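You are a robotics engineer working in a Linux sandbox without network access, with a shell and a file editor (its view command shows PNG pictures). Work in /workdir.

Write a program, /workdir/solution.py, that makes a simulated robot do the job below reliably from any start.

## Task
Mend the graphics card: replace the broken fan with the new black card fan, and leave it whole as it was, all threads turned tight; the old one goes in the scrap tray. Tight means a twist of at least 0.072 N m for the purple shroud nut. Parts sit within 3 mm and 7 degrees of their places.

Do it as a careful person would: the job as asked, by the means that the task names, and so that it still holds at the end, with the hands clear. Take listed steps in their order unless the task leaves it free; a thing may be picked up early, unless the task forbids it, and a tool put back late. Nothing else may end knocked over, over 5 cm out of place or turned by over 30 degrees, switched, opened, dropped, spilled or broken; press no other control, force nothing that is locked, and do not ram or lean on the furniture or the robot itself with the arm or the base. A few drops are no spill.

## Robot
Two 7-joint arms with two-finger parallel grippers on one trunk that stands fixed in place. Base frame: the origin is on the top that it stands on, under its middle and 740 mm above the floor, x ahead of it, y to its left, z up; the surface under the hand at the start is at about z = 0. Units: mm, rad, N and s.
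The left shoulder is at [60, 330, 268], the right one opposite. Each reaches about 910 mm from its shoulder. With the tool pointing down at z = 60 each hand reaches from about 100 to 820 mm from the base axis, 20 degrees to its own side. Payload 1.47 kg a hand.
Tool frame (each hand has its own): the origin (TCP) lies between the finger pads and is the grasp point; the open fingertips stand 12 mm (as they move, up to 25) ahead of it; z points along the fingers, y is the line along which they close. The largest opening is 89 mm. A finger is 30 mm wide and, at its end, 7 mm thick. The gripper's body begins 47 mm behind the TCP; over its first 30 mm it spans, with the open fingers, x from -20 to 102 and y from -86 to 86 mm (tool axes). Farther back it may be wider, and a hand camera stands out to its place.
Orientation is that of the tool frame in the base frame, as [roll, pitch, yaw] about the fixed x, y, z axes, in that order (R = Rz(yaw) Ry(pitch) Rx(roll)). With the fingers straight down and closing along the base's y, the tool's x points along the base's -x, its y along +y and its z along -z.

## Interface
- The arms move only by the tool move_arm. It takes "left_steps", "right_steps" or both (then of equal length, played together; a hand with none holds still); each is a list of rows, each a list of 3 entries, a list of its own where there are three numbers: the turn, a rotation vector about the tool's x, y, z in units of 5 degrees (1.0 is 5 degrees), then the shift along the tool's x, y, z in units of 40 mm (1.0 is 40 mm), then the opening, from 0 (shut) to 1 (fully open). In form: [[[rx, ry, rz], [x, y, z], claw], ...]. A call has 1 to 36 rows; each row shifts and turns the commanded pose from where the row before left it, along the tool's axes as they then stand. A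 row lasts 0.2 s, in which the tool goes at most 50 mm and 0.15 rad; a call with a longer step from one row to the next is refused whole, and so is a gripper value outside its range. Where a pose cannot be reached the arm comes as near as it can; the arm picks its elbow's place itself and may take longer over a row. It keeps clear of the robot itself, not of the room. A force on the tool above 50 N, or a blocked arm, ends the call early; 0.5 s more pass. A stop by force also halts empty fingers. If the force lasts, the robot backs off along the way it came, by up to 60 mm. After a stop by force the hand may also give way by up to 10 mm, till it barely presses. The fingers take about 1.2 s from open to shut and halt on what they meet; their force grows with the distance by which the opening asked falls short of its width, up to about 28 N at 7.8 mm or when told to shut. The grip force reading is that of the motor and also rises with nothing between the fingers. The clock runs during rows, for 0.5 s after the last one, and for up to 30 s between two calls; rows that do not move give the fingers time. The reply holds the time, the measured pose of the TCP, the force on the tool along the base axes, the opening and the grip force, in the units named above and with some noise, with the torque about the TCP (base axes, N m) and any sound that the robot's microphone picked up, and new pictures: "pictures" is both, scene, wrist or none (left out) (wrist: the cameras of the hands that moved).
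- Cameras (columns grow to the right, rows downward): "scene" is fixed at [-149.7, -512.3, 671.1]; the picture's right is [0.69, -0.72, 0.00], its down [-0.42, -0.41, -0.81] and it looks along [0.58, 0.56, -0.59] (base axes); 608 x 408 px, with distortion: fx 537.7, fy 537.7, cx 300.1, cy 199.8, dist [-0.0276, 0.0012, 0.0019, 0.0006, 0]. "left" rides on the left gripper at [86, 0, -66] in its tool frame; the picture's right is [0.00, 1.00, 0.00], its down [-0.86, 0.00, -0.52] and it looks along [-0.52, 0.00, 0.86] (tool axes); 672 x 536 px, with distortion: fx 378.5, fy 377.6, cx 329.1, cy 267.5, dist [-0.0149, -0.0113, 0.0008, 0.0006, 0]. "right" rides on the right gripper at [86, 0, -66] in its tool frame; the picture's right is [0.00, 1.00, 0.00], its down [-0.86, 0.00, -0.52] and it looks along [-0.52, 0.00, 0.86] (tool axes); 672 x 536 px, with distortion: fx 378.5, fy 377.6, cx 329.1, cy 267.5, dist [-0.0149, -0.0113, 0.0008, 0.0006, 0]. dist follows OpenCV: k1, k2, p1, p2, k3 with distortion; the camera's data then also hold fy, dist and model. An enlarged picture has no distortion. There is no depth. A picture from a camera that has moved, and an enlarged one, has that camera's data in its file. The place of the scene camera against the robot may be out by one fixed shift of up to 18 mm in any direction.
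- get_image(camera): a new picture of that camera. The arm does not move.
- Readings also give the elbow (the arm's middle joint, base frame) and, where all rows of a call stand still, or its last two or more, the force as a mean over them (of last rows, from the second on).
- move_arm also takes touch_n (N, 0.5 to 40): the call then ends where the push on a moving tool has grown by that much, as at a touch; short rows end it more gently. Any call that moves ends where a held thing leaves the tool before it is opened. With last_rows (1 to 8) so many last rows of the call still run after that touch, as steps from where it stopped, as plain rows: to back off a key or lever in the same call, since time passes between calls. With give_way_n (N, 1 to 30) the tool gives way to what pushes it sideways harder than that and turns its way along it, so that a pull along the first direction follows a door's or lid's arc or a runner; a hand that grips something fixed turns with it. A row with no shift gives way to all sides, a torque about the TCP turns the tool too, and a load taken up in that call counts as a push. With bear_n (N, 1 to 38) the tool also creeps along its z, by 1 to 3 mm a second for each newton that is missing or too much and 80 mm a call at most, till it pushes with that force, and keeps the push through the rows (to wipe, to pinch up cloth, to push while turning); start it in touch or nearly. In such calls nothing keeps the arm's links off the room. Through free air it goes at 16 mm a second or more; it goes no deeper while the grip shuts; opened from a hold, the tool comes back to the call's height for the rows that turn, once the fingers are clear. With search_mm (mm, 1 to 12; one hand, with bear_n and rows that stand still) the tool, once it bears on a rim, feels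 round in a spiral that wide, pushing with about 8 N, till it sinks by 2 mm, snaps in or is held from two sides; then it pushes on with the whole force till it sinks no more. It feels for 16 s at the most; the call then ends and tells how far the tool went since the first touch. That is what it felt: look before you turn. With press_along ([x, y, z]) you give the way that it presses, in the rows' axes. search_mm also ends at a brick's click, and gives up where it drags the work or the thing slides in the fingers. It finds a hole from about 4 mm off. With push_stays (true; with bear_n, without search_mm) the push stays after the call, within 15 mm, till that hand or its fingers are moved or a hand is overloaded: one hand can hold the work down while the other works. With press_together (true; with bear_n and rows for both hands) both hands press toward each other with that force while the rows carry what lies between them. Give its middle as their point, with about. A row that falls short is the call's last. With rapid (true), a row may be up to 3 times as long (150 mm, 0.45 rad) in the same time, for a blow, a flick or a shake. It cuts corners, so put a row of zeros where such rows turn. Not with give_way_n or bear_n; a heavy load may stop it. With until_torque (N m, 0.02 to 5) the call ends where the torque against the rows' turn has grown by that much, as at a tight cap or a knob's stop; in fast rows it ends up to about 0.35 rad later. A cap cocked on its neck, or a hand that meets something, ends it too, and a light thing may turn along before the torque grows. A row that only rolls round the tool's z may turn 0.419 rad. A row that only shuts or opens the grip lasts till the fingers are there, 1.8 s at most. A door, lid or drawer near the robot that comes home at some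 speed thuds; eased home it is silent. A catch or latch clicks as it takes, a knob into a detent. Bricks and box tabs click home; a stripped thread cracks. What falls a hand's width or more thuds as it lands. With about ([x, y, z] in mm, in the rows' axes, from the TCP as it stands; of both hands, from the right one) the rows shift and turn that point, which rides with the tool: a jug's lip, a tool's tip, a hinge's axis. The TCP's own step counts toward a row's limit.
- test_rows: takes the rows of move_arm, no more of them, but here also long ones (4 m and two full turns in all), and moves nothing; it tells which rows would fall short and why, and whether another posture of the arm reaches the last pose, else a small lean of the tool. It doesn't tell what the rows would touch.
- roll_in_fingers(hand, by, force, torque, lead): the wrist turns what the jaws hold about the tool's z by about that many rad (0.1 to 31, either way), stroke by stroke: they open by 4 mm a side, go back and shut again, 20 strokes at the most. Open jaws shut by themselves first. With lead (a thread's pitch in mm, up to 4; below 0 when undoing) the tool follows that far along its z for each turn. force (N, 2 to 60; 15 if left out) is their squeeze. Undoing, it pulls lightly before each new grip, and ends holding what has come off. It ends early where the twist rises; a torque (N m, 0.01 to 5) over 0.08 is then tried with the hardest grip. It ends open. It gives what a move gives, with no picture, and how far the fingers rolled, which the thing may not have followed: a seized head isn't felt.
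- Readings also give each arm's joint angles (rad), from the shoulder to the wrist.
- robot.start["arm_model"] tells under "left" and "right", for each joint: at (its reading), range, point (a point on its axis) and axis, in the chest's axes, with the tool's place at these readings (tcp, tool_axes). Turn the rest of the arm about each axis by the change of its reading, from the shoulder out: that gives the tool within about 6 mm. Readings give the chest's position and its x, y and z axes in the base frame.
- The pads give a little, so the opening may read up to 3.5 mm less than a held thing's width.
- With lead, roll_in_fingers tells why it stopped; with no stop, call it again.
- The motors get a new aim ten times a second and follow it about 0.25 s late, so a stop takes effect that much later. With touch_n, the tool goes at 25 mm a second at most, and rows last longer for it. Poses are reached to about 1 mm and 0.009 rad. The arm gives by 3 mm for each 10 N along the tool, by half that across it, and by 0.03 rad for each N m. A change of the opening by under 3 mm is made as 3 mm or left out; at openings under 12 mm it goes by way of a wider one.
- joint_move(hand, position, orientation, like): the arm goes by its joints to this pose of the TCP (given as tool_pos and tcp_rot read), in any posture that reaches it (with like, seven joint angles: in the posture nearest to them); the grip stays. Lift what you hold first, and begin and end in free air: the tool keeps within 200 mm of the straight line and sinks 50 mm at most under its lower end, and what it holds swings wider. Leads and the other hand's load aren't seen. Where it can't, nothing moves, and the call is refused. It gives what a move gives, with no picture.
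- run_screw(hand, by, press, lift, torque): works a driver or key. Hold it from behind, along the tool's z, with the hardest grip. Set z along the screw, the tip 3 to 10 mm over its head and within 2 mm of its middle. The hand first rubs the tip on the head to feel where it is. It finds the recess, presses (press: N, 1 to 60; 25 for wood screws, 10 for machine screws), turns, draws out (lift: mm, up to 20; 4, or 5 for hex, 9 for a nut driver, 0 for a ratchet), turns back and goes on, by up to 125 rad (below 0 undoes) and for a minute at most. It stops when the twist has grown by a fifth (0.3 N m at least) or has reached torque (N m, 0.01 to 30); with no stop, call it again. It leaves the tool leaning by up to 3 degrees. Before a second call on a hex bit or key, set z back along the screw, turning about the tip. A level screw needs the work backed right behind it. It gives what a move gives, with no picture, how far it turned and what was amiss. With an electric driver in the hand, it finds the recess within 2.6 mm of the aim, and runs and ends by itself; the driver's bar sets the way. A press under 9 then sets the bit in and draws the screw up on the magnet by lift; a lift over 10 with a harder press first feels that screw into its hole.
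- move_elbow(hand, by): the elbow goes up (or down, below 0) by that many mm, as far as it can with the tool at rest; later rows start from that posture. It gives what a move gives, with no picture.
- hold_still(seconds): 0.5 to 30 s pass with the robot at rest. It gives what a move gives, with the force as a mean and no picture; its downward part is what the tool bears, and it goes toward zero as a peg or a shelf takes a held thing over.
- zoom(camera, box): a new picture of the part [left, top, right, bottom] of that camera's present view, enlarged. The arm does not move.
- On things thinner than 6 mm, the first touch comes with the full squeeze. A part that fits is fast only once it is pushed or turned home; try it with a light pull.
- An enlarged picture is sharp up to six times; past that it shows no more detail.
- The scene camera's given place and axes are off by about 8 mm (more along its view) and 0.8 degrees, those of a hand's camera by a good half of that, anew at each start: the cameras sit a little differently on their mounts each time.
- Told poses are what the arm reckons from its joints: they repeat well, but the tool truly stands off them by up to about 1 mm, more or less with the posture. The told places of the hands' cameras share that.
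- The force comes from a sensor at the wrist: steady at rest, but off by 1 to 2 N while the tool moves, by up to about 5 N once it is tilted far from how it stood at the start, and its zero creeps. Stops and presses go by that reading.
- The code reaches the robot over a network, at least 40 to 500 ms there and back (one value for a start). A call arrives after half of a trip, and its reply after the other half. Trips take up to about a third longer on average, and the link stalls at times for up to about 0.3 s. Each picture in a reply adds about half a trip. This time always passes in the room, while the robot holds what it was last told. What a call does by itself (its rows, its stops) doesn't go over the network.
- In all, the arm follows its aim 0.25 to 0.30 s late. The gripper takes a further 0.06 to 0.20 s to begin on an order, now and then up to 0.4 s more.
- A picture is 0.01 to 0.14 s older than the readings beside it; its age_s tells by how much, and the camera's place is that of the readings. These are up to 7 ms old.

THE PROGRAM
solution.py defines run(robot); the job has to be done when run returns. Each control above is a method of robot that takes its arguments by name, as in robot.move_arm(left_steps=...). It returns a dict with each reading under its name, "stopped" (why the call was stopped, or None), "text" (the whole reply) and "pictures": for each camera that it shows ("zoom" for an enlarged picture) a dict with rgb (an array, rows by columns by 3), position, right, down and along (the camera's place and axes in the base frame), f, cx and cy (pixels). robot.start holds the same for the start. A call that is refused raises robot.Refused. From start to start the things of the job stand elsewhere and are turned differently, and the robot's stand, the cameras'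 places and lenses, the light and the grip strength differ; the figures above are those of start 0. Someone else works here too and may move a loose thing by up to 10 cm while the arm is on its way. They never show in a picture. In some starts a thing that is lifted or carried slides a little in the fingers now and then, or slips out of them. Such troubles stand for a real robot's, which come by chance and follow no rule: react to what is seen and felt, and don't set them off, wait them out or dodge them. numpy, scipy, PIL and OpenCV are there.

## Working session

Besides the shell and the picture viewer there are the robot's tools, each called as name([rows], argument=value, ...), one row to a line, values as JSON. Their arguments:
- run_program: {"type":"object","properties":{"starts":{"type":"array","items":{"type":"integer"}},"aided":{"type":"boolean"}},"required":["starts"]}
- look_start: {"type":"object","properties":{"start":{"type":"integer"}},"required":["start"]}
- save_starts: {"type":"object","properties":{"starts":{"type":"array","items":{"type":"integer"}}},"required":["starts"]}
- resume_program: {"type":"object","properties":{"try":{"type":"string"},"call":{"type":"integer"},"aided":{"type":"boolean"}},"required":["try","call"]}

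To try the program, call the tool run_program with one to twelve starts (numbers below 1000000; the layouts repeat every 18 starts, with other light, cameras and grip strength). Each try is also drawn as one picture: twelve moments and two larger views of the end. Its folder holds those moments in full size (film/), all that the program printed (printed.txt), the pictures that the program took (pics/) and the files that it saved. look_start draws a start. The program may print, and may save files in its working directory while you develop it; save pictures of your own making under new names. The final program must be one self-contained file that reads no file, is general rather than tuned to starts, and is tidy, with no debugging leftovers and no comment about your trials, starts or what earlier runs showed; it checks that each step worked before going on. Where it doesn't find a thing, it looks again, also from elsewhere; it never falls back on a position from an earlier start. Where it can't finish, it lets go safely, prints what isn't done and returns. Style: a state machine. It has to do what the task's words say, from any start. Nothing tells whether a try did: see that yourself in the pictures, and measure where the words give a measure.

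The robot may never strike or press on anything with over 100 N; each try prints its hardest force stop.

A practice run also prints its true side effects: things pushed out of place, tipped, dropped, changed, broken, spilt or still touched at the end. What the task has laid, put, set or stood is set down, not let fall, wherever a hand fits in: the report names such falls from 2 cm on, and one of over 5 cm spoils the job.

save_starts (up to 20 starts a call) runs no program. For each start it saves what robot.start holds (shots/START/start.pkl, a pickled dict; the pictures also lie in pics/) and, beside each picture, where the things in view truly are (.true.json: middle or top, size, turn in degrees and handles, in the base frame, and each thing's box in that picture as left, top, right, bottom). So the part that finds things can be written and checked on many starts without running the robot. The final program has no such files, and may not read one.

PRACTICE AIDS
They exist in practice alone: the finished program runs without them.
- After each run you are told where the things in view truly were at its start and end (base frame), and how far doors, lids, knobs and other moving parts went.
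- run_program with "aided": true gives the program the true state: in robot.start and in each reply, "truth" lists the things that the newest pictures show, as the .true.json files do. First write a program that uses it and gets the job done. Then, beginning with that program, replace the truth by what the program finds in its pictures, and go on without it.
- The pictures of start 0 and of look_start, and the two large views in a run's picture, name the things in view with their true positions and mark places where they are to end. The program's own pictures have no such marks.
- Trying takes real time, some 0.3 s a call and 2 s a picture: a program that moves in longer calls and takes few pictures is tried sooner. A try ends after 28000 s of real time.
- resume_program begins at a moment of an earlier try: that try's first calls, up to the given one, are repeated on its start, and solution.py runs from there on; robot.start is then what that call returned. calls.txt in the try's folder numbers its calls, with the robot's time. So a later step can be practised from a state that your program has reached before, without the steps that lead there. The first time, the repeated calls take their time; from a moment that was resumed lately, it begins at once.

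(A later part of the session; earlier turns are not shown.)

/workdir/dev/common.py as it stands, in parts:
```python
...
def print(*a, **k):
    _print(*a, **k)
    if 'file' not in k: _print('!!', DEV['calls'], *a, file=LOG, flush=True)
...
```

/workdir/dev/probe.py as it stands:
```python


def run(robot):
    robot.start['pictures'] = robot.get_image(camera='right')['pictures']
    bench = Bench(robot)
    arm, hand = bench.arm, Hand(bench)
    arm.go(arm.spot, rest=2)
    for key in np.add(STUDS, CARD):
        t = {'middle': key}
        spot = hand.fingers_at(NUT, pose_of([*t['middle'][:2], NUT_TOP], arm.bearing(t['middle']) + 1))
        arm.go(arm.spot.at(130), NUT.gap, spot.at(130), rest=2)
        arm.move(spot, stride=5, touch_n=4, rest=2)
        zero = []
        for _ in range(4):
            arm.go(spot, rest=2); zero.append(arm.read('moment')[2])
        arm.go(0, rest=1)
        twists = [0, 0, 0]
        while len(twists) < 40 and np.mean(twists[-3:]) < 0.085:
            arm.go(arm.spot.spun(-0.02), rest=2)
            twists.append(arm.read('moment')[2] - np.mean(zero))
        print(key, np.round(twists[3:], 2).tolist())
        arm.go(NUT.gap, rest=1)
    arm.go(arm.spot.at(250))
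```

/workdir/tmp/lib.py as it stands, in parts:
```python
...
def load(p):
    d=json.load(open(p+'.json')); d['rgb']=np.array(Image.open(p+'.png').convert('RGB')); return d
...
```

run_program(starts=[354,355,356,357,358,359,1008,2001,3011,4002,5019,6002])

```text
start 354: the program ran to its end; ended at 2079 s after 886 calls; force stops 0; side effects: none; picture: runs/064_start354/film.png
truly, at the start (base frame, mm): black card fan middle [280.0, -64.0, 36.0], turned -90.0 degrees; black card fan middle [102.0, -165.0, 6.0], turned -58.0 degrees; white fan shroud middle [280.0, -100.0, 45.0], turned -90.0 degrees; purple shroud nut middle [259.0, -24.0, 52.0], turned -90.0 degrees; purple shroud nut middle [301.0, -24.0, 52.0], turned -90.0 degrees; purple shroud nut middle [259.0, -176.0, 52.0], turned -90.0 degrees; purple shroud nut middle [301.0, -176.0, 52.0], turned -90.0 degrees; broken fan middle [280.0, -136.0, 36.0], turned -90.0 degrees; scrap tray top [265.0, 130.0, 4.0], turned -90.0 degrees; graphics card leaflet middle [510.0, -64.0, 133.0], turned -79.0 degrees; scrap tray middle [265.0, 130.0, 12.0], turned -90.0 degrees; twin fan card middle [280.0, -100.0, 34.0], turned -90.0 degrees; blue controller card middle [340.0, 363.0, 36.0], turned -90.0 degrees
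truly, at the end (base frame, mm): black card fan middle [281.0, -64.0, 36.0], turned -90.0 degrees; black card fan middle [280.0, -136.0, 36.0], turned 0.0 degrees; white fan shroud middle [280.0, -100.0, 45.0], turned -90.0 degrees; purple shroud nut middle [259.0, -24.0, 52.0], turned -32.0 degrees; purple shroud nut middle [301.0, -24.0, 52.0], turned -34.0 degrees; purple shroud nut middle [259.0, -176.0, 52.0], turned -40.0 degrees; purple shroud nut middle [301.0, -176.0, 52.0], turned -37.0 degrees; broken fan middle [266.0, 130.0, 10.0], turned -90.0 degrees; scrap tray top [265.0, 130.0, 4.0], turned -90.0 degrees; twin fan card middle [280.0, -100.0, 34.0], turned -90.0 degrees; scrap tray middle [265.0, 130.0, 12.0], turned -90.0 degrees; graphics card leaflet middle [510.0, -64.0, 133.0], turned -79.0 degrees; blue controller card middle [340.0, 363.0, 36.0], turned -90.0 degrees
lift_shroud: the shroud slipped out of the fingers
seat_fan: the new fan does not go into its place
The card is mended.

start 355: the program ran to its end; ended at 1871 s after 796 calls; force stops 0; side effects: none; picture: runs/064_start355/film.png
truly, at the start (base frame, mm): black card fan middle [330.0, -114.0, 36.0], turned -90.0 degrees; black card fan middle [350.0, -333.0, 6.0], turned 87.0 degrees; white fan shroud middle [330.0, -150.0, 45.0], turned -90.0 degrees; purple shroud nut middle [309.0, -74.0, 52.0], turned -90.0 degrees; purple shroud nut middle [351.0, -74.0, 52.0], turned -90.0 degrees; purple shroud nut middle [309.0, -226.0, 52.0], turned -90.0 degrees; purple shroud nut middle [351.0, -226.0, 52.0], turned -90.0 degrees; broken fan middle [330.0, -186.0, 36.0], turned -90.0 degrees; scrap tray top [315.0, 80.0, 4.0], turned -90.0 degrees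; graphics card leaflet middle [591.0, -29.0, 133.0], turned -81.0 degrees; twin fan card middle [330.0, -150.0, 34.0], turned -90.0 degrees; scrap tray middle [315.0, 80.0, 12.0], turned -90.0 degrees; blue controller card middle [390.0, 313.0, 36.0], turned -90.0 degrees; yellow backup module middle [280.0, 295.0, 20.0], turned -90.0 degrees
truly, at the end (base frame, mm): black card fan middle [330.0, -114.0, 36.0], turned -90.0 degrees; black card fan middle [330.0, -186.0, 36.0], turned 180.0 degrees; white fan shroud middle [329.0, -151.0, 45.0], turned -90.0 degrees; purple shroud nut middle [309.0, -74.0, 52.0], turned -32.0 degrees; purple shroud nut middle [351.0, -74.0, 52.0], turned -39.0 degrees; purple shroud nut middle [309.0, -226.0, 52.0], turned -7.0 degrees; purple shroud nut middle [351.0, -226.0, 52.0], turned -32.0 degrees; broken fan middle [315.0, 80.0, 10.0], turned -90.0 degrees; scrap tray top [315.0, 80.0, 4.0], turned -90.0 degrees; twin fan card middle [330.0, -150.0, 34.0], turned -90.0 degrees; scrap tray middle [315.0, 80.0, 12.0], turned -90.0 degrees; graphics card leaflet middle [591.0, -29.0, 133.0], turned -81.0 degrees; blue controller card middle [390.0, 313.0, 36.0], turned -90.0 degrees
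seat_fan: the new fan does not go into its place
The card is mended.

start 356: the program ran to its end; ended at 1786 s after 782 calls; force stops 0; side effects: none; picture: runs/064_start356/film.png
truly, at the start (base frame, mm): black card fan middle [280.0, -64.0, 36.0], turned -90.0 degrees; black card fan middle [336.0, -305.0, 6.0], turned -121.0 degrees; white fan shroud middle [280.0, -100.0, 45.0], turned -90.0 degrees; purple shroud nut middle [259.0, -24.0, 52.0], turned -90.0 degrees; purple shroud nut middle [301.0, -24.0, 52.0], turned -90.0 degrees; purple shroud nut middle [259.0, -176.0, 52.0], turned -90.0 degrees; purple shroud nut middle [301.0, -176.0, 52.0], turned -90.0 degrees; broken fan middle [280.0, -136.0, 36.0], turned -90.0 degrees; scrap tray top [265.0, 130.0, 4.0], turned -90.0 degrees; graphics card leaflet middle [507.0, -228.0, 133.0], turned -95.0 degrees; twin fan card middle [280.0, -100.0, 34.0], turned -90.0 degrees; scrap tray middle [265.0, 130.0, 12.0], turned -90.0 degrees; blue controller card middle [340.0, 363.0, 36.0], turned -90.0 degrees
truly, at the end (base frame, mm): black card fan middle [281.0, -64.0, 36.0], turned -90.0 degrees; black card fan middle [280.0, -136.0, 36.0], turned -90.0 degrees; white fan shroud middle [280.0, -99.0, 45.0], turned -90.0 degrees; purple shroud nut middle [259.0, -23.0, 52.0], turned -46.0 degrees; purple shroud nut middle [301.0, -24.0, 52.0], turned -32.0 degrees; purple shroud nut middle [259.0, -175.0, 52.0], turned -47.0 degrees; purple shroud nut middle [301.0, -176.0, 52.0], turned -37.0 degrees; broken fan middle [265.0, 131.0, 10.0], turned -90.0 degrees; scrap tray top [265.0, 130.0, 4.0], turned -90.0 degrees; twin fan card middle [280.0, -100.0, 34.0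], turned -90.0 degrees; scrap tray middle [265.0, 130.0, 12.0], turned -90.0 degrees; graphics card leaflet middle [507.0, -228.0, 133.0], turned -95.0 degrees; blue controller card middle [340.0, 363.0, 36.0], turned -90.0 degrees
The card is mended.

start 357: the program ran to its end; ended at 2058 s after 920 calls; force stops 0; side effects: none; picture: runs/064_start357/film.png
truly, at the start (base frame, mm): black card fan middle [230.0, -14.0, 36.0], turned -90.0 degrees; black card fan middle [30.0, -158.0, 6.0], turned -29.0 degrees; white fan shroud middle [230.0, -50.0, 45.0], turned -90.0 degrees; purple shroud nut middle [209.0, 26.0, 52.0], turned -90.0 degrees; purple shroud nut middle [251.0, 26.0, 52.0], turned -90.0 degrees; purple shroud nut middle [209.0, -126.0, 52.0], turned -90.0 degrees; purple shroud nut middle [251.0, -126.0, 52.0], turned -90.0 degrees; broken fan middle [230.0, -86.0, 36.0], turned -90.0 degrees; scrap tray top [215.0, 180.0, 4.0], turned -90.0 degrees; graphics card leaflet middle [444.0, -185.0, 133.0], turned -82.0 degrees; twin fan card middle [230.0, -50.0, 34.0], turned -90.0 degrees; scrap tray middle [215.0, 180.0, 12.0], turned -90.0 degrees
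truly, at the end (base frame, mm): black card fan middle [231.0, -14.0, 36.0], turned -90.0 degrees; black card fan middle [230.0, -86.0, 36.0], turned 90.0 degrees; white fan shroud middle [230.0, -50.0, 45.0], turned -90.0 degrees; purple shroud nut middle [209.0, 26.0, 52.0], turned -34.0 degrees; purple shroud nut middle [251.0, 26.0, 52.0], turned -27.0 degrees; purple shroud nut middle [209.0, -126.0, 52.0], turned 81.0 degrees; purple shroud nut middle [251.0, -126.0, 52.0], turned -27.0 degrees; broken fan middle [214.0, 179.0, 10.0], turned -90.0 degrees; scrap tray top [215.0, 180.0, 4.0], turned -90.0 degrees; twin fan card middle [230.0, -50.0, 34.0], turned -90.0 degrees; scrap tray middle [215.0, 180.0, 12.0], turned -90.0 degrees; graphics card leaflet middle [474.0, -189.0, 133.0], turned -83.0 degrees; yellow backup module middle [180.0, 395.0, 20.0], turned -90.0 degrees; blue controller card middle [290.0, 413.0, 36.0], turned -90.0 degrees
lift_shroud: the shroud slipped out of the fingers
seat_fan: the new fan slipped out of the fingers
start_nut: the nut slipped out of the fingers
The card is mended.

start 358: the program ran to its end; ended at 1861 s after 790 calls; force stops 0; side effects: none; picture: runs/064_start358/film.png
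truly, at the start (base frame, mm): black card fan middle [280.0, -64.0, 36.0], turned -90.0 degrees; black card fan middle [118.0, -153.0, 6.0], turned 72.0 degrees; white fan shroud middle [280.0, -100.0, 45.0], turned -90.0 degrees; purple shroud nut middle [259.0, -24.0, 52.0], turned -90.0 degrees; purple shroud nut middle [301.0, -24.0, 52.0], turned -90.0 degrees; purple shroud nut middle [259.0, -176.0, 52.0], turned -90.0 degrees; purple shroud nut middle [301.0, -176.0, 52.0], turned -90.0 degrees; broken fan middle [280.0, -136.0, 36.0], turned -90.0 degrees; scrap tray top [265.0, 130.0, 4.0], turned -90.0 degrees; graphics card leaflet middle [490.0, 16.0, 133.0], turned -93.0 degrees; twin fan card middle [280.0, -100.0, 34.0], turned -90.0 degrees; scrap tray middle [265.0, 130.0, 12.0], turned -90.0 degrees
truly, at the end (base frame, mm): black card fan middle [280.0, -64.0, 36.0], turned -90.0 degrees; black card fan middle [280.0, -136.0, 36.0], turned 90.0 degrees; white fan shroud middle [280.0, -100.0, 45.0], turned -90.0 degrees; purple shroud nut middle [259.0, -23.0, 52.0], turned -31.0 degrees; purple shroud nut middle [301.0, -24.0, 52.0], turned -36.0 degrees; purple shroud nut middle [259.0, -175.0, 52.0], turned -32.0 degrees; purple shroud nut middle [301.0, -176.0, 52.0], turned -33.0 degrees; broken fan middle [266.0, 130.0, 10.0], turned -90.0 degrees; scrap tray top [265.0, 130.0, 4.0], turned -90.0 degrees; twin fan card middle [280.0, -100.0, 34.0], turned -90.0 degrees; graphics card leaflet middle [490.0, 16.0, 133.0], turned -93.0 degrees; scrap tray middle [265.0, 130.0, 12.0], turned -90.0 degrees; yellow backup module middle [230.0, 345.0, 20.0], turned -90.0 degrees; blue controller card middle [340.0, 363.0, 36.0], turned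 -90.0 degrees
The card is mended.

start 359: the program ran to its end; ended at 2053 s after 841 calls; force stops 0; side effects: none; picture: runs/064_start359/film.png
truly, at the start (base frame, mm): black card fan middle [280.0, -14.0, 36.0], turned -90.0 degrees; black card fan middle [263.0, -242.0, 6.0], turned -29.0 degrees; white fan shroud middle [280.0, -50.0, 45.0], turned -90.0 degrees; purple shroud nut middle [259.0, 26.0, 52.0], turned -90.0 degrees; purple shroud nut middle [301.0, 26.0, 52.0], turned -90.0 degrees; purple shroud nut middle [259.0, -126.0, 52.0], turned -90.0 degrees; purple shroud nut middle [301.0, -126.0, 52.0], turned -90.0 degrees; broken fan middle [280.0, -86.0, 36.0], turned -90.0 degrees; graphics card leaflet middle [500.0, -163.0, 133.0], turned -94.0 degrees; scrap tray middle [265.0, 180.0, 12.0], turned -90.0 degrees; blue controller card middle [340.0, 413.0, 36.0], turned -90.0 degrees; twin fan card middle [280.0, -50.0, 34.0], turned -90.0 degrees; white air filter middle [365.0, 510.0, 35.0], turned -90.0 degrees
truly, at the end (base frame, mm): black card fan middle [279.0, -15.0, 36.0], turned -90.0 degrees; black card fan middle [279.0, -87.0, 36.0], turned 90.0 degrees; white fan shroud middle [279.0, -51.0, 45.0], turned -90.0 degrees; purple shroud nut middle [258.0, 26.0, 52.0], turned -30.0 degrees; purple shroud nut middle [300.0, 26.0, 52.0], turned -16.0 degrees; purple shroud nut middle [259.0, -126.0, 52.0], turned -39.0 degrees; purple shroud nut middle [301.0, -126.0, 52.0], turned -35.0 degrees; broken fan middle [265.0, 181.0, 10.0], turned -90.0 degrees; scrap tray top [265.0, 180.0, 4.0], turned -90.0 degrees; twin fan card middle [280.0, -50.0, 34.0], turned -90.0 degrees; scrap tray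 middle [265.0, 180.0, 12.0], turned -90.0 degrees; graphics card leaflet middle [500.0, -163.0, 133.0], turned -94.0 degrees; blue controller card middle [340.0, 413.0, 36.0], turned -90.0 degrees
seat_fan: the fingers missed the new fan
The card is mended.

start 1008: the program ran to its end; ended at 1901 s after 762 calls; force stops 0; side effects: none; picture: runs/064_start1008/film.png
truly, at the start (base frame, mm): black card fan middle [330.0, -64.0, 36.0], turned -90.0 degrees; black card fan middle [430.0, -196.0, 6.0], turned 92.0 degrees; white fan shroud middle [330.0, -100.0, 45.0], turned -90.0 degrees; purple shroud nut middle [309.0, -24.0, 52.0], turned -90.0 degrees; purple shroud nut middle [351.0, -24.0, 52.0], turned -90.0 degrees; purple shroud nut middle [309.0, -176.0, 52.0], turned -90.0 degrees; purple shroud nut middle [351.0, -176.0, 52.0], turned -90.0 degrees; broken fan middle [330.0, -136.0, 36.0], turned -90.0 degrees; scrap tray top [315.0, 130.0, 4.0], turned -90.0 degrees; graphics card leaflet middle [610.0, -208.0, 133.0], turned -95.0 degrees; twin fan card middle [330.0, -100.0, 34.0], turned -90.0 degrees; scrap tray middle [315.0, 130.0, 12.0], turned -90.0 degrees; blue controller card middle [390.0, 363.0, 36.0], turned -90.0 degrees; yellow backup module middle [280.0, 345.0, 20.0], turned -90.0 degrees
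truly, at the end (base frame, mm): black card fan middle [330.0, -64.0, 36.0], turned -90.0 degrees; black card fan middle [330.0, -136.0, 36.0], turned 0.0 degrees; white fan shroud middle [329.0, -100.0, 45.0], turned -90.0 degrees; purple shroud nut middle [309.0, -23.0, 52.0], turned -37.0 degrees; purple shroud nut middle [351.0, -24.0, 52.0], turned -34.0 degrees; purple shroud nut middle [309.0, -175.0, 52.0], turned -48.0 degrees; purple shroud nut middle [351.0, -176.0, 52.0], turned -33.0 degrees; broken fan middle [315.0, 130.0, 10.0], turned -90.0 degrees; scrap tray top [315.0, 130.0, 4.0], turned -90.0 degrees; twin fan card middle [330.0, -100.0, 34.0], turned -90.0 degrees; scrap tray middle [315.0, 130.0, 12.0], turned -90.0 degrees; graphics card leaflet middle [610.0, -208.0, 133.0], turned -95.0 degrees; yellow backup module middle [280.0, 345.0, 20.0], turned -90.0 degrees; blue controller card middle [390.0, 363.0, 36.0], turned -90.0 degrees
The card is mended.

start 2001: the program ran to its end; ended at 2166 s after 802 calls; force stops 0; side effects: none; picture: runs/064_start2001/film.png
truly, at the start (base frame, mm): black card fan middle [180.0, -14.0, 36.0], turned -90.0 degrees; black card fan middle [293.0, 58.0, 6.0], turned -49.0 degrees; white fan shroud middle [180.0, -50.0, 45.0], turned -90.0 degrees; purple shroud nut middle [159.0, 26.0, 52.0], turned -90.0 degrees; purple shroud nut middle [201.0, 26.0, 52.0], turned -90.0 degrees; purple shroud nut middle [159.0, -126.0, 52.0], turned -90.0 degrees; purple shroud nut middle [201.0, -126.0, 52.0], turned -90.0 degrees; broken fan middle [180.0, -86.0, 36.0], turned -90.0 degrees; scrap tray top [165.0, 180.0, 4.0], turned -90.0 degrees; graphics card leaflet middle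 [450.0, 9.0, 133.0], turned -88.0 degrees; scrap tray middle [165.0, 180.0, 12.0], turned -90.0 degrees; twin fan card middle [180.0, -50.0, 34.0], turned -90.0 degrees
truly, at the end (base frame, mm): black card fan middle [180.0, -14.0, 36.0], turned -91.0 degrees; black card fan middle [180.0, -86.0, 36.0], turned -90.0 degrees; white fan shroud middle [180.0, -50.0, 45.0], turned -90.0 degrees; purple shroud nut middle [159.0, 26.0, 52.0], turned -29.0 degrees; purple shroud nut middle [201.0, 26.0, 52.0], turned -22.0 degrees; purple shroud nut middle [159.0, -126.0, 52.0], turned -39.0 degrees; purple shroud nut middle [201.0, -126.0, 52.0], turned -36.0 degrees; broken fan middle [165.0, 180.0, 10.0], turned -90.0 degrees; scrap tray top [165.0, 180.0, 4.0], turned -90.0 degrees; twin fan card middle [180.0, -50.0, 34.0], turned -90.0 degrees; scrap tray middle [165.0, 180.0, 12.0], turned -90.0 degrees; graphics card leaflet middle [450.0, 9.0, 133.0], turned -88.0 degrees; yellow backup module middle [130.0, 395.0, 20.0], turned -90.0 degrees; blue controller card middle [240.0, 413.0, 36.0], turned -90.0 degrees
The card is mended.

start 3011: the program ran to its end; ended at 2239 s after 950 calls; force stops 0; side effects: none; picture: runs/064_start3011/film.png
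truly, at the start (base frame, mm): black card fan middle [230.0, -64.0, 36.0], turned -90.0 degrees; black card fan middle [178.0, -392.0, 6.0], turned -167.0 degrees; white fan shroud middle [230.0, -100.0, 45.0], turned -90.0 degrees; purple shroud nut middle [209.0, -24.0, 52.0], turned -90.0 degrees; purple shroud nut middle [251.0, -24.0, 52.0], turned -90.0 degrees; purple shroud nut middle [209.0, -176.0, 52.0], turned -90.0 degrees; purple shroud nut middle [251.0, -176.0, 52.0], turned -90.0 degrees; broken fan middle [230.0, -136.0, 36.0], turned -90.0 degrees; scrap tray top [215.0, 130.0, 4.0], turned -90.0 degrees; graphics card leaflet middle [493.0, -184.0, 133.0], turned -91.0 degrees; twin fan card middle [230.0, -100.0, 34.0], turned -90.0 degrees; scrap tray middle [215.0, 130.0, 12.0], turned -90.0 degrees; blue controller card middle [290.0, 363.0, 36.0], turned -90.0 degrees
truly, at the end (base frame, mm): black card fan middle [230.0, -64.0, 36.0], turned -90.0 degrees; black card fan middle [230.0, -136.0, 36.0], turned -90.0 degrees; white fan shroud middle [229.0, -100.0, 45.0], turned -90.0 degrees; purple shroud nut middle [209.0, -23.0, 52.0], turned -35.0 degrees; purple shroud nut middle [251.0, -24.0, 52.0], turned -24.0 degrees; purple shroud nut middle [209.0, -175.0, 52.0], turned -34.0 degrees; purple shroud nut middle [251.0, -176.0, 52.0], turned -36.0 degrees; broken fan middle [215.0, 130.0, 10.0], turned -90.0 degrees; scrap tray top [215.0, 130.0, 4.0], turned -90.0 degrees; twin fan card middle [230.0, -100.0, 34.0], turned -90.0 degrees; scrap tray middle [215.0, 130.0, 12.0], turned -90.0 degrees; graphics card leaflet middle [493.0, -184.0, 133.0], turned -91.0 degrees; yellow backup module middle [180.0, 345.0, 20.0],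 turned -90.0 degrees; blue controller card middle [290.0, 363.0, 36.0], turned -90.0 degrees
lift_shroud: the shroud slipped out of the fingers
seat_fan: the new fan slipped out of the fingers
The card is mended.

start 4002: the program ran to its end; ended at 2159 s after 791 calls; force stops 0; side effects: none; picture: runs/064_start4002/film.png
truly, at the start (base frame, mm): black card fan middle [180.0, -14.0, 36.0], turned -90.0 degrees; black card fan middle [162.0, -242.0, 6.0], turned 41.0 degrees; white fan shroud middle [180.0, -50.0, 45.0], turned -90.0 degrees; purple shroud nut middle [159.0, 26.0, 52.0], turned -90.0 degrees; purple shroud nut middle [201.0, 26.0, 52.0], turned -90.0 degrees; purple shroud nut middle [201.0, -126.0, 52.0], turned -90.0 degrees; broken fan middle [180.0, -86.0, 36.0], turned -90.0 degrees; scrap tray top [165.0, 180.0, 4.0], turned -90.0 degrees; graphics card leaflet middle [402.0, -166.0, 133.0], turned -102.0 degrees; scrap tray middle [165.0, 180.0, 12.0], turned -90.0 degrees; twin fan card middle [180.0, -50.0, 34.0], turned -90.0 degrees; blue controller card middle [240.0, 413.0, 36.0], turned -90.0 degrees
truly, at the end (base frame, mm): black card fan middle [179.0, -14.0, 36.0], turned -90.0 degrees; black card fan middle [180.0, -86.0, 36.0], turned 90.0 degrees; white fan shroud middle [179.0, -50.0, 45.0], turned -90.0 degrees; purple shroud nut middle [159.0, 26.0, 52.0], turned -36.0 degrees; purple shroud nut middle [201.0, 26.0, 52.0], turned -19.0 degrees; purple shroud nut middle [159.0, -126.0, 52.0], turned -35.0 degrees; purple shroud nut middle [201.0, -126.0, 52.0], turned -34.0 degrees; broken fan middle [165.0, 180.0, 10.0], turned -90.0 degrees; scrap tray top [165.0, 180.0, 4.0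], turned -90.0 degrees; twin fan card middle [180.0, -50.0, 34.0], turned -90.0 degrees; scrap tray middle [165.0, 180.0, 12.0], turned -90.0 degrees; graphics card leaflet middle [402.0, -166.0, 133.0], turned -102.0 degrees; yellow backup module middle [130.0, 395.0, 20.0], turned -90.0 degrees; blue controller card middle [240.0, 413.0, 36.0], turned -90.0 degrees
The card is mended.

start 5019: the program ran to its end; ended at 1927 s after 848 calls; force stops 0; side effects: none; picture: runs/064_start5019/film.png
truly, at the start (base frame, mm): black card fan middle [230.0, -14.0, 36.0], turned -90.0 degrees; black card fan middle [30.0, -158.0, 6.0], turned -29.0 degrees; white fan shroud middle [230.0, -50.0, 45.0], turned -90.0 degrees; purple shroud nut middle [209.0, 26.0, 52.0], turned -90.0 degrees; purple shroud nut middle [251.0, 26.0, 52.0], turned -90.0 degrees; purple shroud nut middle [209.0, -126.0, 52.0], turned -90.0 degrees; purple shroud nut middle [251.0, -126.0, 52.0], turned -90.0 degrees; broken fan middle [230.0, -86.0, 36.0], turned -90.0 degrees; scrap tray top [215.0, 180.0, 4.0], turned -90.0 degrees; graphics card leaflet middle [444.0, -185.0, 133.0], turned -82.0 degrees; scrap tray middle [215.0, 180.0, 12.0], turned -90.0 degrees; twin fan card middle [230.0, -50.0, 34.0], turned -90.0 degrees; blue controller card middle [290.0, 413.0, 36.0], turned -90.0 degrees
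truly, at the end (base frame, mm): black card fan middle [230.0, -14.0, 36.0], turned -90.0 degrees; black card fan middle [230.0, -86.0, 36.0], turned 0.0 degrees; white fan shroud middle [230.0, -49.0, 45.0], turned -91.0 degrees; purple shroud nut middle [209.0, 27.0, 52.0], turned -22.0 degrees; purple shroud nut middle [251.0, 26.0, 52.0], turned -25.0 degrees; purple shroud nut middle [209.0, -125.0, 52.0], turned -32.0 degrees; purple shroud nut middle [251.0, -126.0, 52.0], turned -48.0 degrees; broken fan middle [215.0, 180.0, 10.0], turned -90.0 degrees; scrap tray top [215.0, 180.0, 4.0], turned -90.0 degrees; twin fan card middle [230.0, -50.0, 34.0], turned -90.0 degrees; scrap tray middle [215.0, 180.0, 12.0], turned -90.0 degrees; graphics card leaflet middle [444.0, -185.0, 133.0], turned -82.0 degrees; yellow backup module middle [180.0, 395.0, 20.0], turned -90.0 degrees; blue controller card middle [290.0, 413.0, 36.0], turned -90.0 degrees
The card is mended.

start 6002: the program ran to its end; ended at 2306 s after 1040 calls; force stops 0; side effects: none; picture: runs/064_start6002/film.png
truly, at the start (base frame, mm): black card fan middle [280.0, -14.0, 36.0], turned -90.0 degrees; black card fan middle [186.0, -227.0, 6.0], turned 136.0 degrees; white fan shroud middle [280.0, -50.0, 45.0], turned -90.0 degrees; purple shroud nut middle [259.0, 26.0, 52.0], turned -90.0 degrees; purple shroud nut middle [301.0, 26.0, 52.0], turned -90.0 degrees; purple shroud nut middle [259.0, -126.0, 52.0], turned -90.0 degrees; purple shroud nut middle [301.0, -126.0, 52.0], turned -90.0 degrees; broken fan middle [280.0, -86.0, 36.0], turned -90.0 degrees; scrap tray top [265.0, 180.0, 4.0], turned -90.0 degrees; graphics card leaflet middle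 [551.0, -103.0, 133.0], turned -95.0 degrees; scrap tray middle [265.0, 180.0, 12.0], turned -90.0 degrees; twin fan card middle [280.0, -50.0, 34.0], turned -90.0 degrees; blue controller card middle [340.0, 413.0, 36.0], turned -90.0 degrees; yellow backup module middle [230.0, 395.0, 20.0], turned -90.0 degrees; white air filter middle [365.0, 510.0, 35.0], turned -90.0 degrees; white air filter middle [315.0, 510.0, 35.0], turned -90.0 degrees
truly, at the end (base frame, mm): black card fan middle [279.0, -14.0, 36.0], turned -90.0 degrees; black card fan middle [279.0, -86.0, 36.0], turned 180.0 degrees; white fan shroud middle [279.0, -50.0, 45.0], turned -90.0 degrees; purple shroud nut middle [259.0, 26.0, 52.0], turned -57.0 degrees; purple shroud nut middle [301.0, 26.0, 52.0], turned -39.0 degrees; purple shroud nut middle [259.0, -126.0, 52.0], turned -57.0 degrees; purple shroud nut middle [301.0, -126.0, 52.0], turned -37.0 degrees; broken fan middle [265.0, 180.0, 10.0], turned -90.0 degrees; scrap tray top [265.0, 180.0, 4.0], turned -90.0 degrees; twin fan card middle [280.0, -50.0, 34.0], turned -90.0 degrees; scrap tray middle [265.0, 180.0, 12.0], turned -90.0 degrees; graphics card leaflet middle [551.0, -103.0, 133.0], turned -95.0 degrees; yellow backup module middle [230.0, 395.0, 20.0], turned -90.0 degrees; blue controller card middle [340.0, 413.0, 36.0], turned -90.0 degrees
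start_nut: the nut slipped out of the fingers
start_nut: the nut slipped out of the fingers
start_nut: the nut slipped out of the fingers
start_nut: the fingers missed the nut
The card is mended.
```

View /workdir/runs/064_start357/film.png

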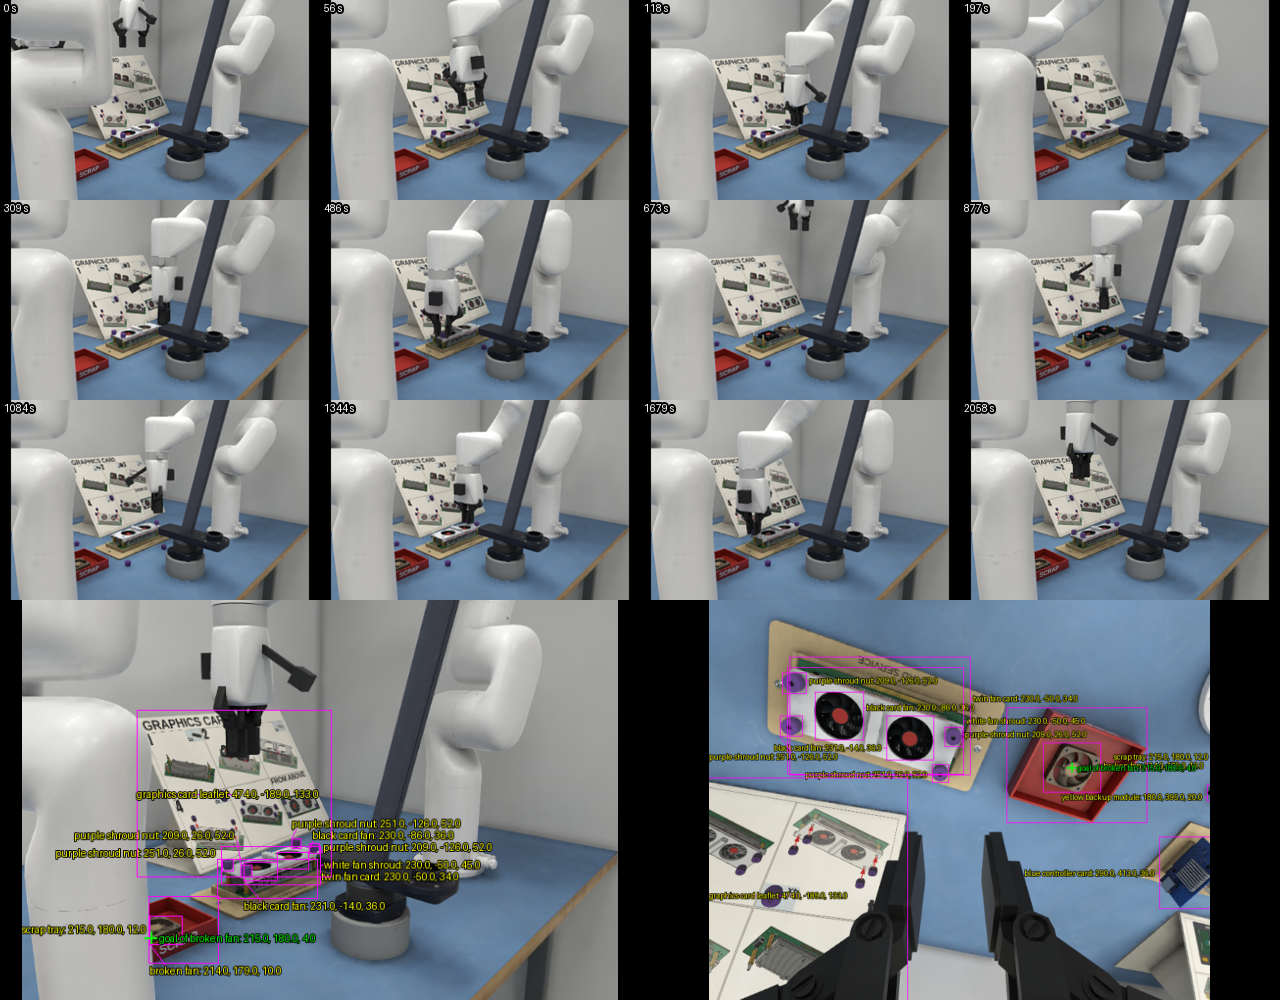

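```bash
cd /workdir && (cat tmp/final_v11.py dev/probe.py; echo "CARD = (330, -150)") > solution.py; awk '$4=="get_image"{printf "%s:%s ", $1,$2}' runs/064_start357/calls.txt; ls runs/064_start357/pics | grep png | tr '\n' ' ' | sed 's/_zoom.png//g' | cut -c1-1500
```

```text
6:9.5 9:16.7 12:20.1 15:24.1 270:600.9 398:804.3 511:975.2 000_left.png 000_right.png 000_scene.png 007_right.png 011_right.png 014_right.png 018_right.png 021 023 025 028 030 033 035 038 040 051 054 060 062 117 120 123 125 176 178 180 182 231 233 236 238 289 293 297 299 314_right.png 315 316 317 318 319 320 321 322 323 327 329 333 335 354 356 373 375 379 383 400 402 406 408 410 411 417 418 423 425 438 439 442 443 447_right.png 448 449 450 451 452 453 454 455 456 466 468 472 475 485 492 493 498 499 505 509 518 520 530 543 545 550 552 564_right.png 565 566 567 568 569 570 571 572 573 578 580 584 586 616 618 626 627 635 637 698 700 704 706 714 715 722 724 793 795 802 804 811 812 822 824 886 888 898 902 913 914 923 925 983 985 
```

resume_program(try="064_start355", call=796)

```text
start 355: the program ran to its end; ended at 2001 s after 83 calls; force stops 0; side effects: none; picture: runs/065_start355/film.png
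truly, at the start (base frame, mm): black card fan middle [330.0, -114.0, 36.0], turned -90.0 degrees; black card fan middle [350.0, -333.0, 6.0], turned 87.0 degrees; white fan shroud middle [330.0, -150.0, 45.0], turned -90.0 degrees; purple shroud nut middle [309.0, -74.0, 52.0], turned -90.0 degrees; purple shroud nut middle [351.0, -74.0, 52.0], turned -90.0 degrees; purple shroud nut middle [309.0, -226.0, 52.0], turned -90.0 degrees; purple shroud nut middle [351.0, -226.0, 52.0], turned -90.0 degrees; broken fan middle [330.0, -186.0, 36.0], turned -90.0 degrees; scrap tray top [315.0, 80.0, 4.0], turned -90.0 degrees; graphics card leaflet middle [591.0, -29.0, 133.0], turned -81.0 degrees; twin fan card middle [330.0, -150.0, 34.0], turned -90.0 degrees; scrap tray middle [315.0, 80.0, 12.0], turned -90.0 degrees; blue controller card middle [390.0, 313.0, 36.0], turned -90.0 degrees; yellow backup module middle [280.0, 295.0, 20.0], turned -90.0 degrees
truly, at the end (base frame, mm): black card fan middle [330.0, -114.0, 36.0], turned -90.0 degrees; black card fan middle [330.0, -186.0, 36.0], turned 180.0 degrees; white fan shroud middle [329.0, -151.0, 45.0], turned -90.0 degrees; purple shroud nut middle [309.0, -74.0, 52.0], turned -33.0 degrees; purple shroud nut middle [351.0, -74.0, 52.0], turned -39.0 degrees; purple shroud nut middle [309.0, -226.0, 52.0], turned -8.0 degrees; purple shroud nut middle [351.0, -226.0, 52.0], turned -33.0 degrees; broken fan middle [315.0, 80.0, 10.0], turned -90.0 degrees; twin fan card middle [330.0, -150.0, 34.0], turned -90.0 degrees; scrap tray middle [315.0, 80.0, 12.0], turned -90.0 degrees; graphics card leaflet middle [591.0, -29.0, 133.0], turned -81.0 degrees; blue controller card middle [390.0, 313.0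, 36.0], turned -90.0 degrees
[ 309. -226.] [0.08, 0.04, 0.06, 0.06, 0.06, 0.08, 0.06, 0.04, 0.04, 0.04, 0.02, 0.01, 0.02, -0.02, 0.04, 0.08, 0.08, 0.12]
[ 351. -226.] [0.12, 0.15]
[351. -74.] [0.1, 0.08, 0.07, 0.09, 0.09, 0.08]
[309. -74.] [0.1, 0.08, 0.08, 0.08, 0.06, 0.07, 0.05, 0.05, 0.06, 0.03, 0.02, 0.04, 0.01, 0.03, 0.01, -0.02, -0.0, 0.05, 0.05, 0.11, 0.09, 0.12]
```

```bash
cd /workdir && cp tmp/final_v11.py solution.py && python - <<'E'
from PIL import Image, ImageDraw
import glob, json, numpy as np
ids='327 329 333 335 466 468 472 475 578 580 584 586 616 618 626 627'.split()
W=Image.new('RGB',(4*336,4*268))
for k,i in enumerate(ids):
    f=glob.glob(f'runs/064_start357/pics/{i}_*.png')[0]; im=Image.open(f).resize((336,268)); d=json.load(open(f[:-3]+'json'))
    ImageDraw.Draw(im).text((4,4),f"{i} {np.round(d['position']).tolist()}",fill='yellow'); W.paste(im,(k%4*336,k//4*268))
W.save('tmp/a.png')
fs=sorted(glob.glob('runs/064_start357/film/*.png')); ims=[np.array(Image.open(f).convert('L')).astype(float) for f in fs]
h,w=ims[0].shape; box=(slice(int(.5*h),int(.66*h)),slice(int(.22*w),int(.3*w)))
for f,a,b in zip(fs[1:],ims,ims[1:]): print(f[-12:],round(abs(a[box]-b[box]).mean(),1))
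E
```

```text
m/01_56s.png 17.9
/02_118s.png 0.3
/03_197s.png 9.2
/04_309s.png 9.3
/05_486s.png 1.7
/06_673s.png 21.5
/07_877s.png 0.6
08_1084s.png 0.2
09_1344s.png 0.2
10_1679s.png 3.3
11_2058s.png 6.1
```

View /workdir/tmp/a.png

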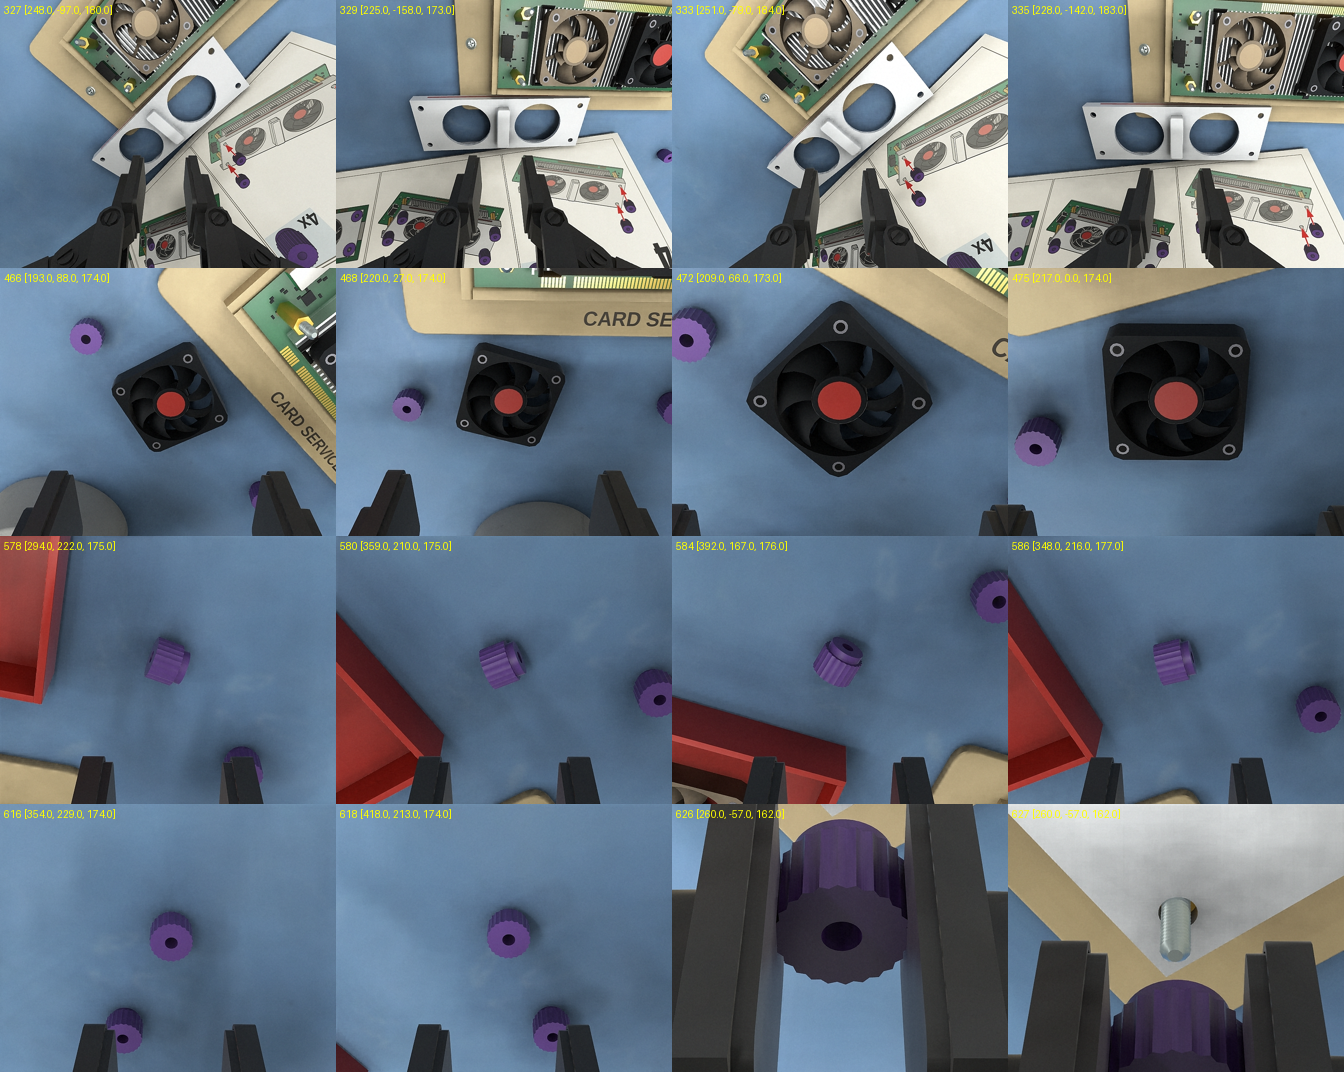

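```bash
cd /workdir && sed -n '280,312p' runs/064_start357/calls.txt | awk '{printf "%s:%s:%s ", $1,$2,substr($4,1,4)}'; cat > solution.py <<'E'
def run(robot):
    print({k: robot.start[k] for k in ('right_tool_pos', 'right_tcp_rot', 'right_opening')})
    for t in robot.get_image(camera='scene')['truth']:
        if t['name'] in ('white fan shroud', 'graphics card leaflet'): print(t['name'], t['centre'], t['yaw'])
E
```

```text
280:604.8:test 281:604.9:test 282:610.0:move 283:610.1:zoom 284:613.5:move 285:613.6:zoom 286:614.2:test 287:614.4:test 288:617.9:move 289:618.0:zoom 290:621.3:move 291:621.5:zoom 292:622.1:test 293:624.2:move 294:628.0:move 295:629.7:move 296:639.0:test 297:641.1:move 298:643.7:move 299:646.2:move 300:649.2:move 301:650.1:move 302:653.3:move 303:655.0:move 304:656.5:move 305:658.5:move 306:658.7:test 307:658.9:test 308:662.1:move 309:662.2:zoom 310:665.6:move 311:665.7:zoom 312:666.2:test 
```

resume_program(try="064_start357", call=297, aided=true)

```text
start 357: the program ran to its end; ended at 641 s after 1 calls; force stops 0; side effects: gc shroud is still touched; picture: runs/066_start357/film.png
truly, at the start (base frame, mm): black card fan middle [230.0, -14.0, 36.0], turned -90.0 degrees; black card fan middle [30.0, -158.0, 6.0], turned -29.0 degrees; white fan shroud middle [230.0, -50.0, 45.0], turned -90.0 degrees; purple shroud nut middle [209.0, 26.0, 52.0], turned -90.0 degrees; purple shroud nut middle [251.0, 26.0, 52.0], turned -90.0 degrees; purple shroud nut middle [209.0, -126.0, 52.0], turned -90.0 degrees; purple shroud nut middle [251.0, -126.0, 52.0], turned -90.0 degrees; broken fan middle [230.0, -86.0, 36.0], turned -90.0 degrees; scrap tray top [215.0, 180.0, 4.0], turned -90.0 degrees; graphics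 card leaflet middle [444.0, -185.0, 133.0], turned -82.0 degrees; twin fan card middle [230.0, -50.0, 34.0], turned -90.0 degrees; scrap tray middle [215.0, 180.0, 12.0], turned -90.0 degrees
truly, at the end (base frame, mm): black card fan middle [229.0, -14.0, 36.0], turned -90.0 degrees; black card fan middle [30.0, -158.0, 6.0], turned -29.0 degrees; white fan shroud middle [303.0, -134.0, 79.0], turned -88.0 degrees; purple shroud nut middle [130.0, 79.0, 7.0], turned -1.0 degrees; purple shroud nut middle [355.0, 95.0, 7.0], turned -19.0 degrees; purple shroud nut middle [130.0, -70.0, 7.0], turned 19.0 degrees; broken fan middle [230.0, -86.0, 36.0], turned -90.0 degrees; scrap tray top [215.0, 180.0, 4.0], turned -90.0 degrees; twin fan card middle [230.0, -50.0, 34.0], turned -90.0 degrees; graphics card leaflet middle [444.0, -185.0, 133.0], turned -82.0 degrees; scrap tray middle [215.0, 180.0, 12.0], turned -90.0 degrees
{'right_tool_pos': [304.5, -134.1, 106.8], 'right_tcp_rot': [3.112, -0.064, -3.099], 'right_opening': 11.9}
white fan shroud [303.0, -134.0, 79.0] -88.0
graphics card leaflet [444.0, -185.0, 133.0] -82.0
```

resume_program(try="064_start357", call=300, aided=true)

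```text
start 357: the program ran to its end; ended at 649 s after 1 calls; force stops 0; side effects: gc shroud is still touched; picture: runs/067_start357/film.png
truly, at the start (base frame, mm): black card fan middle [230.0, -14.0, 36.0], turned -90.0 degrees; black card fan middle [30.0, -158.0, 6.0], turned -29.0 degrees; white fan shroud middle [230.0, -50.0, 45.0], turned -90.0 degrees; purple shroud nut middle [209.0, 26.0, 52.0], turned -90.0 degrees; purple shroud nut middle [251.0, 26.0, 52.0], turned -90.0 degrees; purple shroud nut middle [209.0, -126.0, 52.0], turned -90.0 degrees; purple shroud nut middle [251.0, -126.0, 52.0], turned -90.0 degrees; broken fan middle [230.0, -86.0, 36.0], turned -90.0 degrees; scrap tray top [215.0, 180.0, 4.0], turned -90.0 degrees; graphics card leaflet middle [444.0, -185.0, 133.0], turned -82.0 degrees; twin fan card middle [230.0, -50.0, 34.0], turned -90.0 degrees; scrap tray middle [215.0, 180.0, 12.0], turned -90.0 degrees
truly, at the end (base frame, mm): black card fan middle [229.0, -14.0, 36.0], turned -90.0 degrees; black card fan middle [30.0, -158.0, 6.0], turned -29.0 degrees; white fan shroud middle [285.0, -431.0, 79.0], turned 90.0 degrees; purple shroud nut middle [130.0, 79.0, 7.0], turned -1.0 degrees; purple shroud nut middle [355.0, 95.0, 7.0], turned -19.0 degrees; purple shroud nut middle [325.0, 139.0, 7.0], turned -9.0 degrees; purple shroud nut middle [130.0, -70.0, 7.0], turned 19.0 degrees; broken fan middle [230.0, -86.0, 36.0], turned -90.0 degrees; scrap tray top [215.0, 180.0, 4.0], turned -90.0 degrees; graphics card leaflet middle [474.0, -189.0, 133.0], turned -82.0 degrees; twin fan card middle [230.0, -50.0, 34.0], turned -90.0 degrees
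{'right_tool_pos': [280.1, -430.0, 106.8], 'right_tcp_rot': [3.14, 0.004, 0.005], 'right_opening': 12.5}
white fan shroud [285.0, -431.0, 79.0] 90.0
graphics card leaflet [474.0, -189.0, 133.0] -82.0
```

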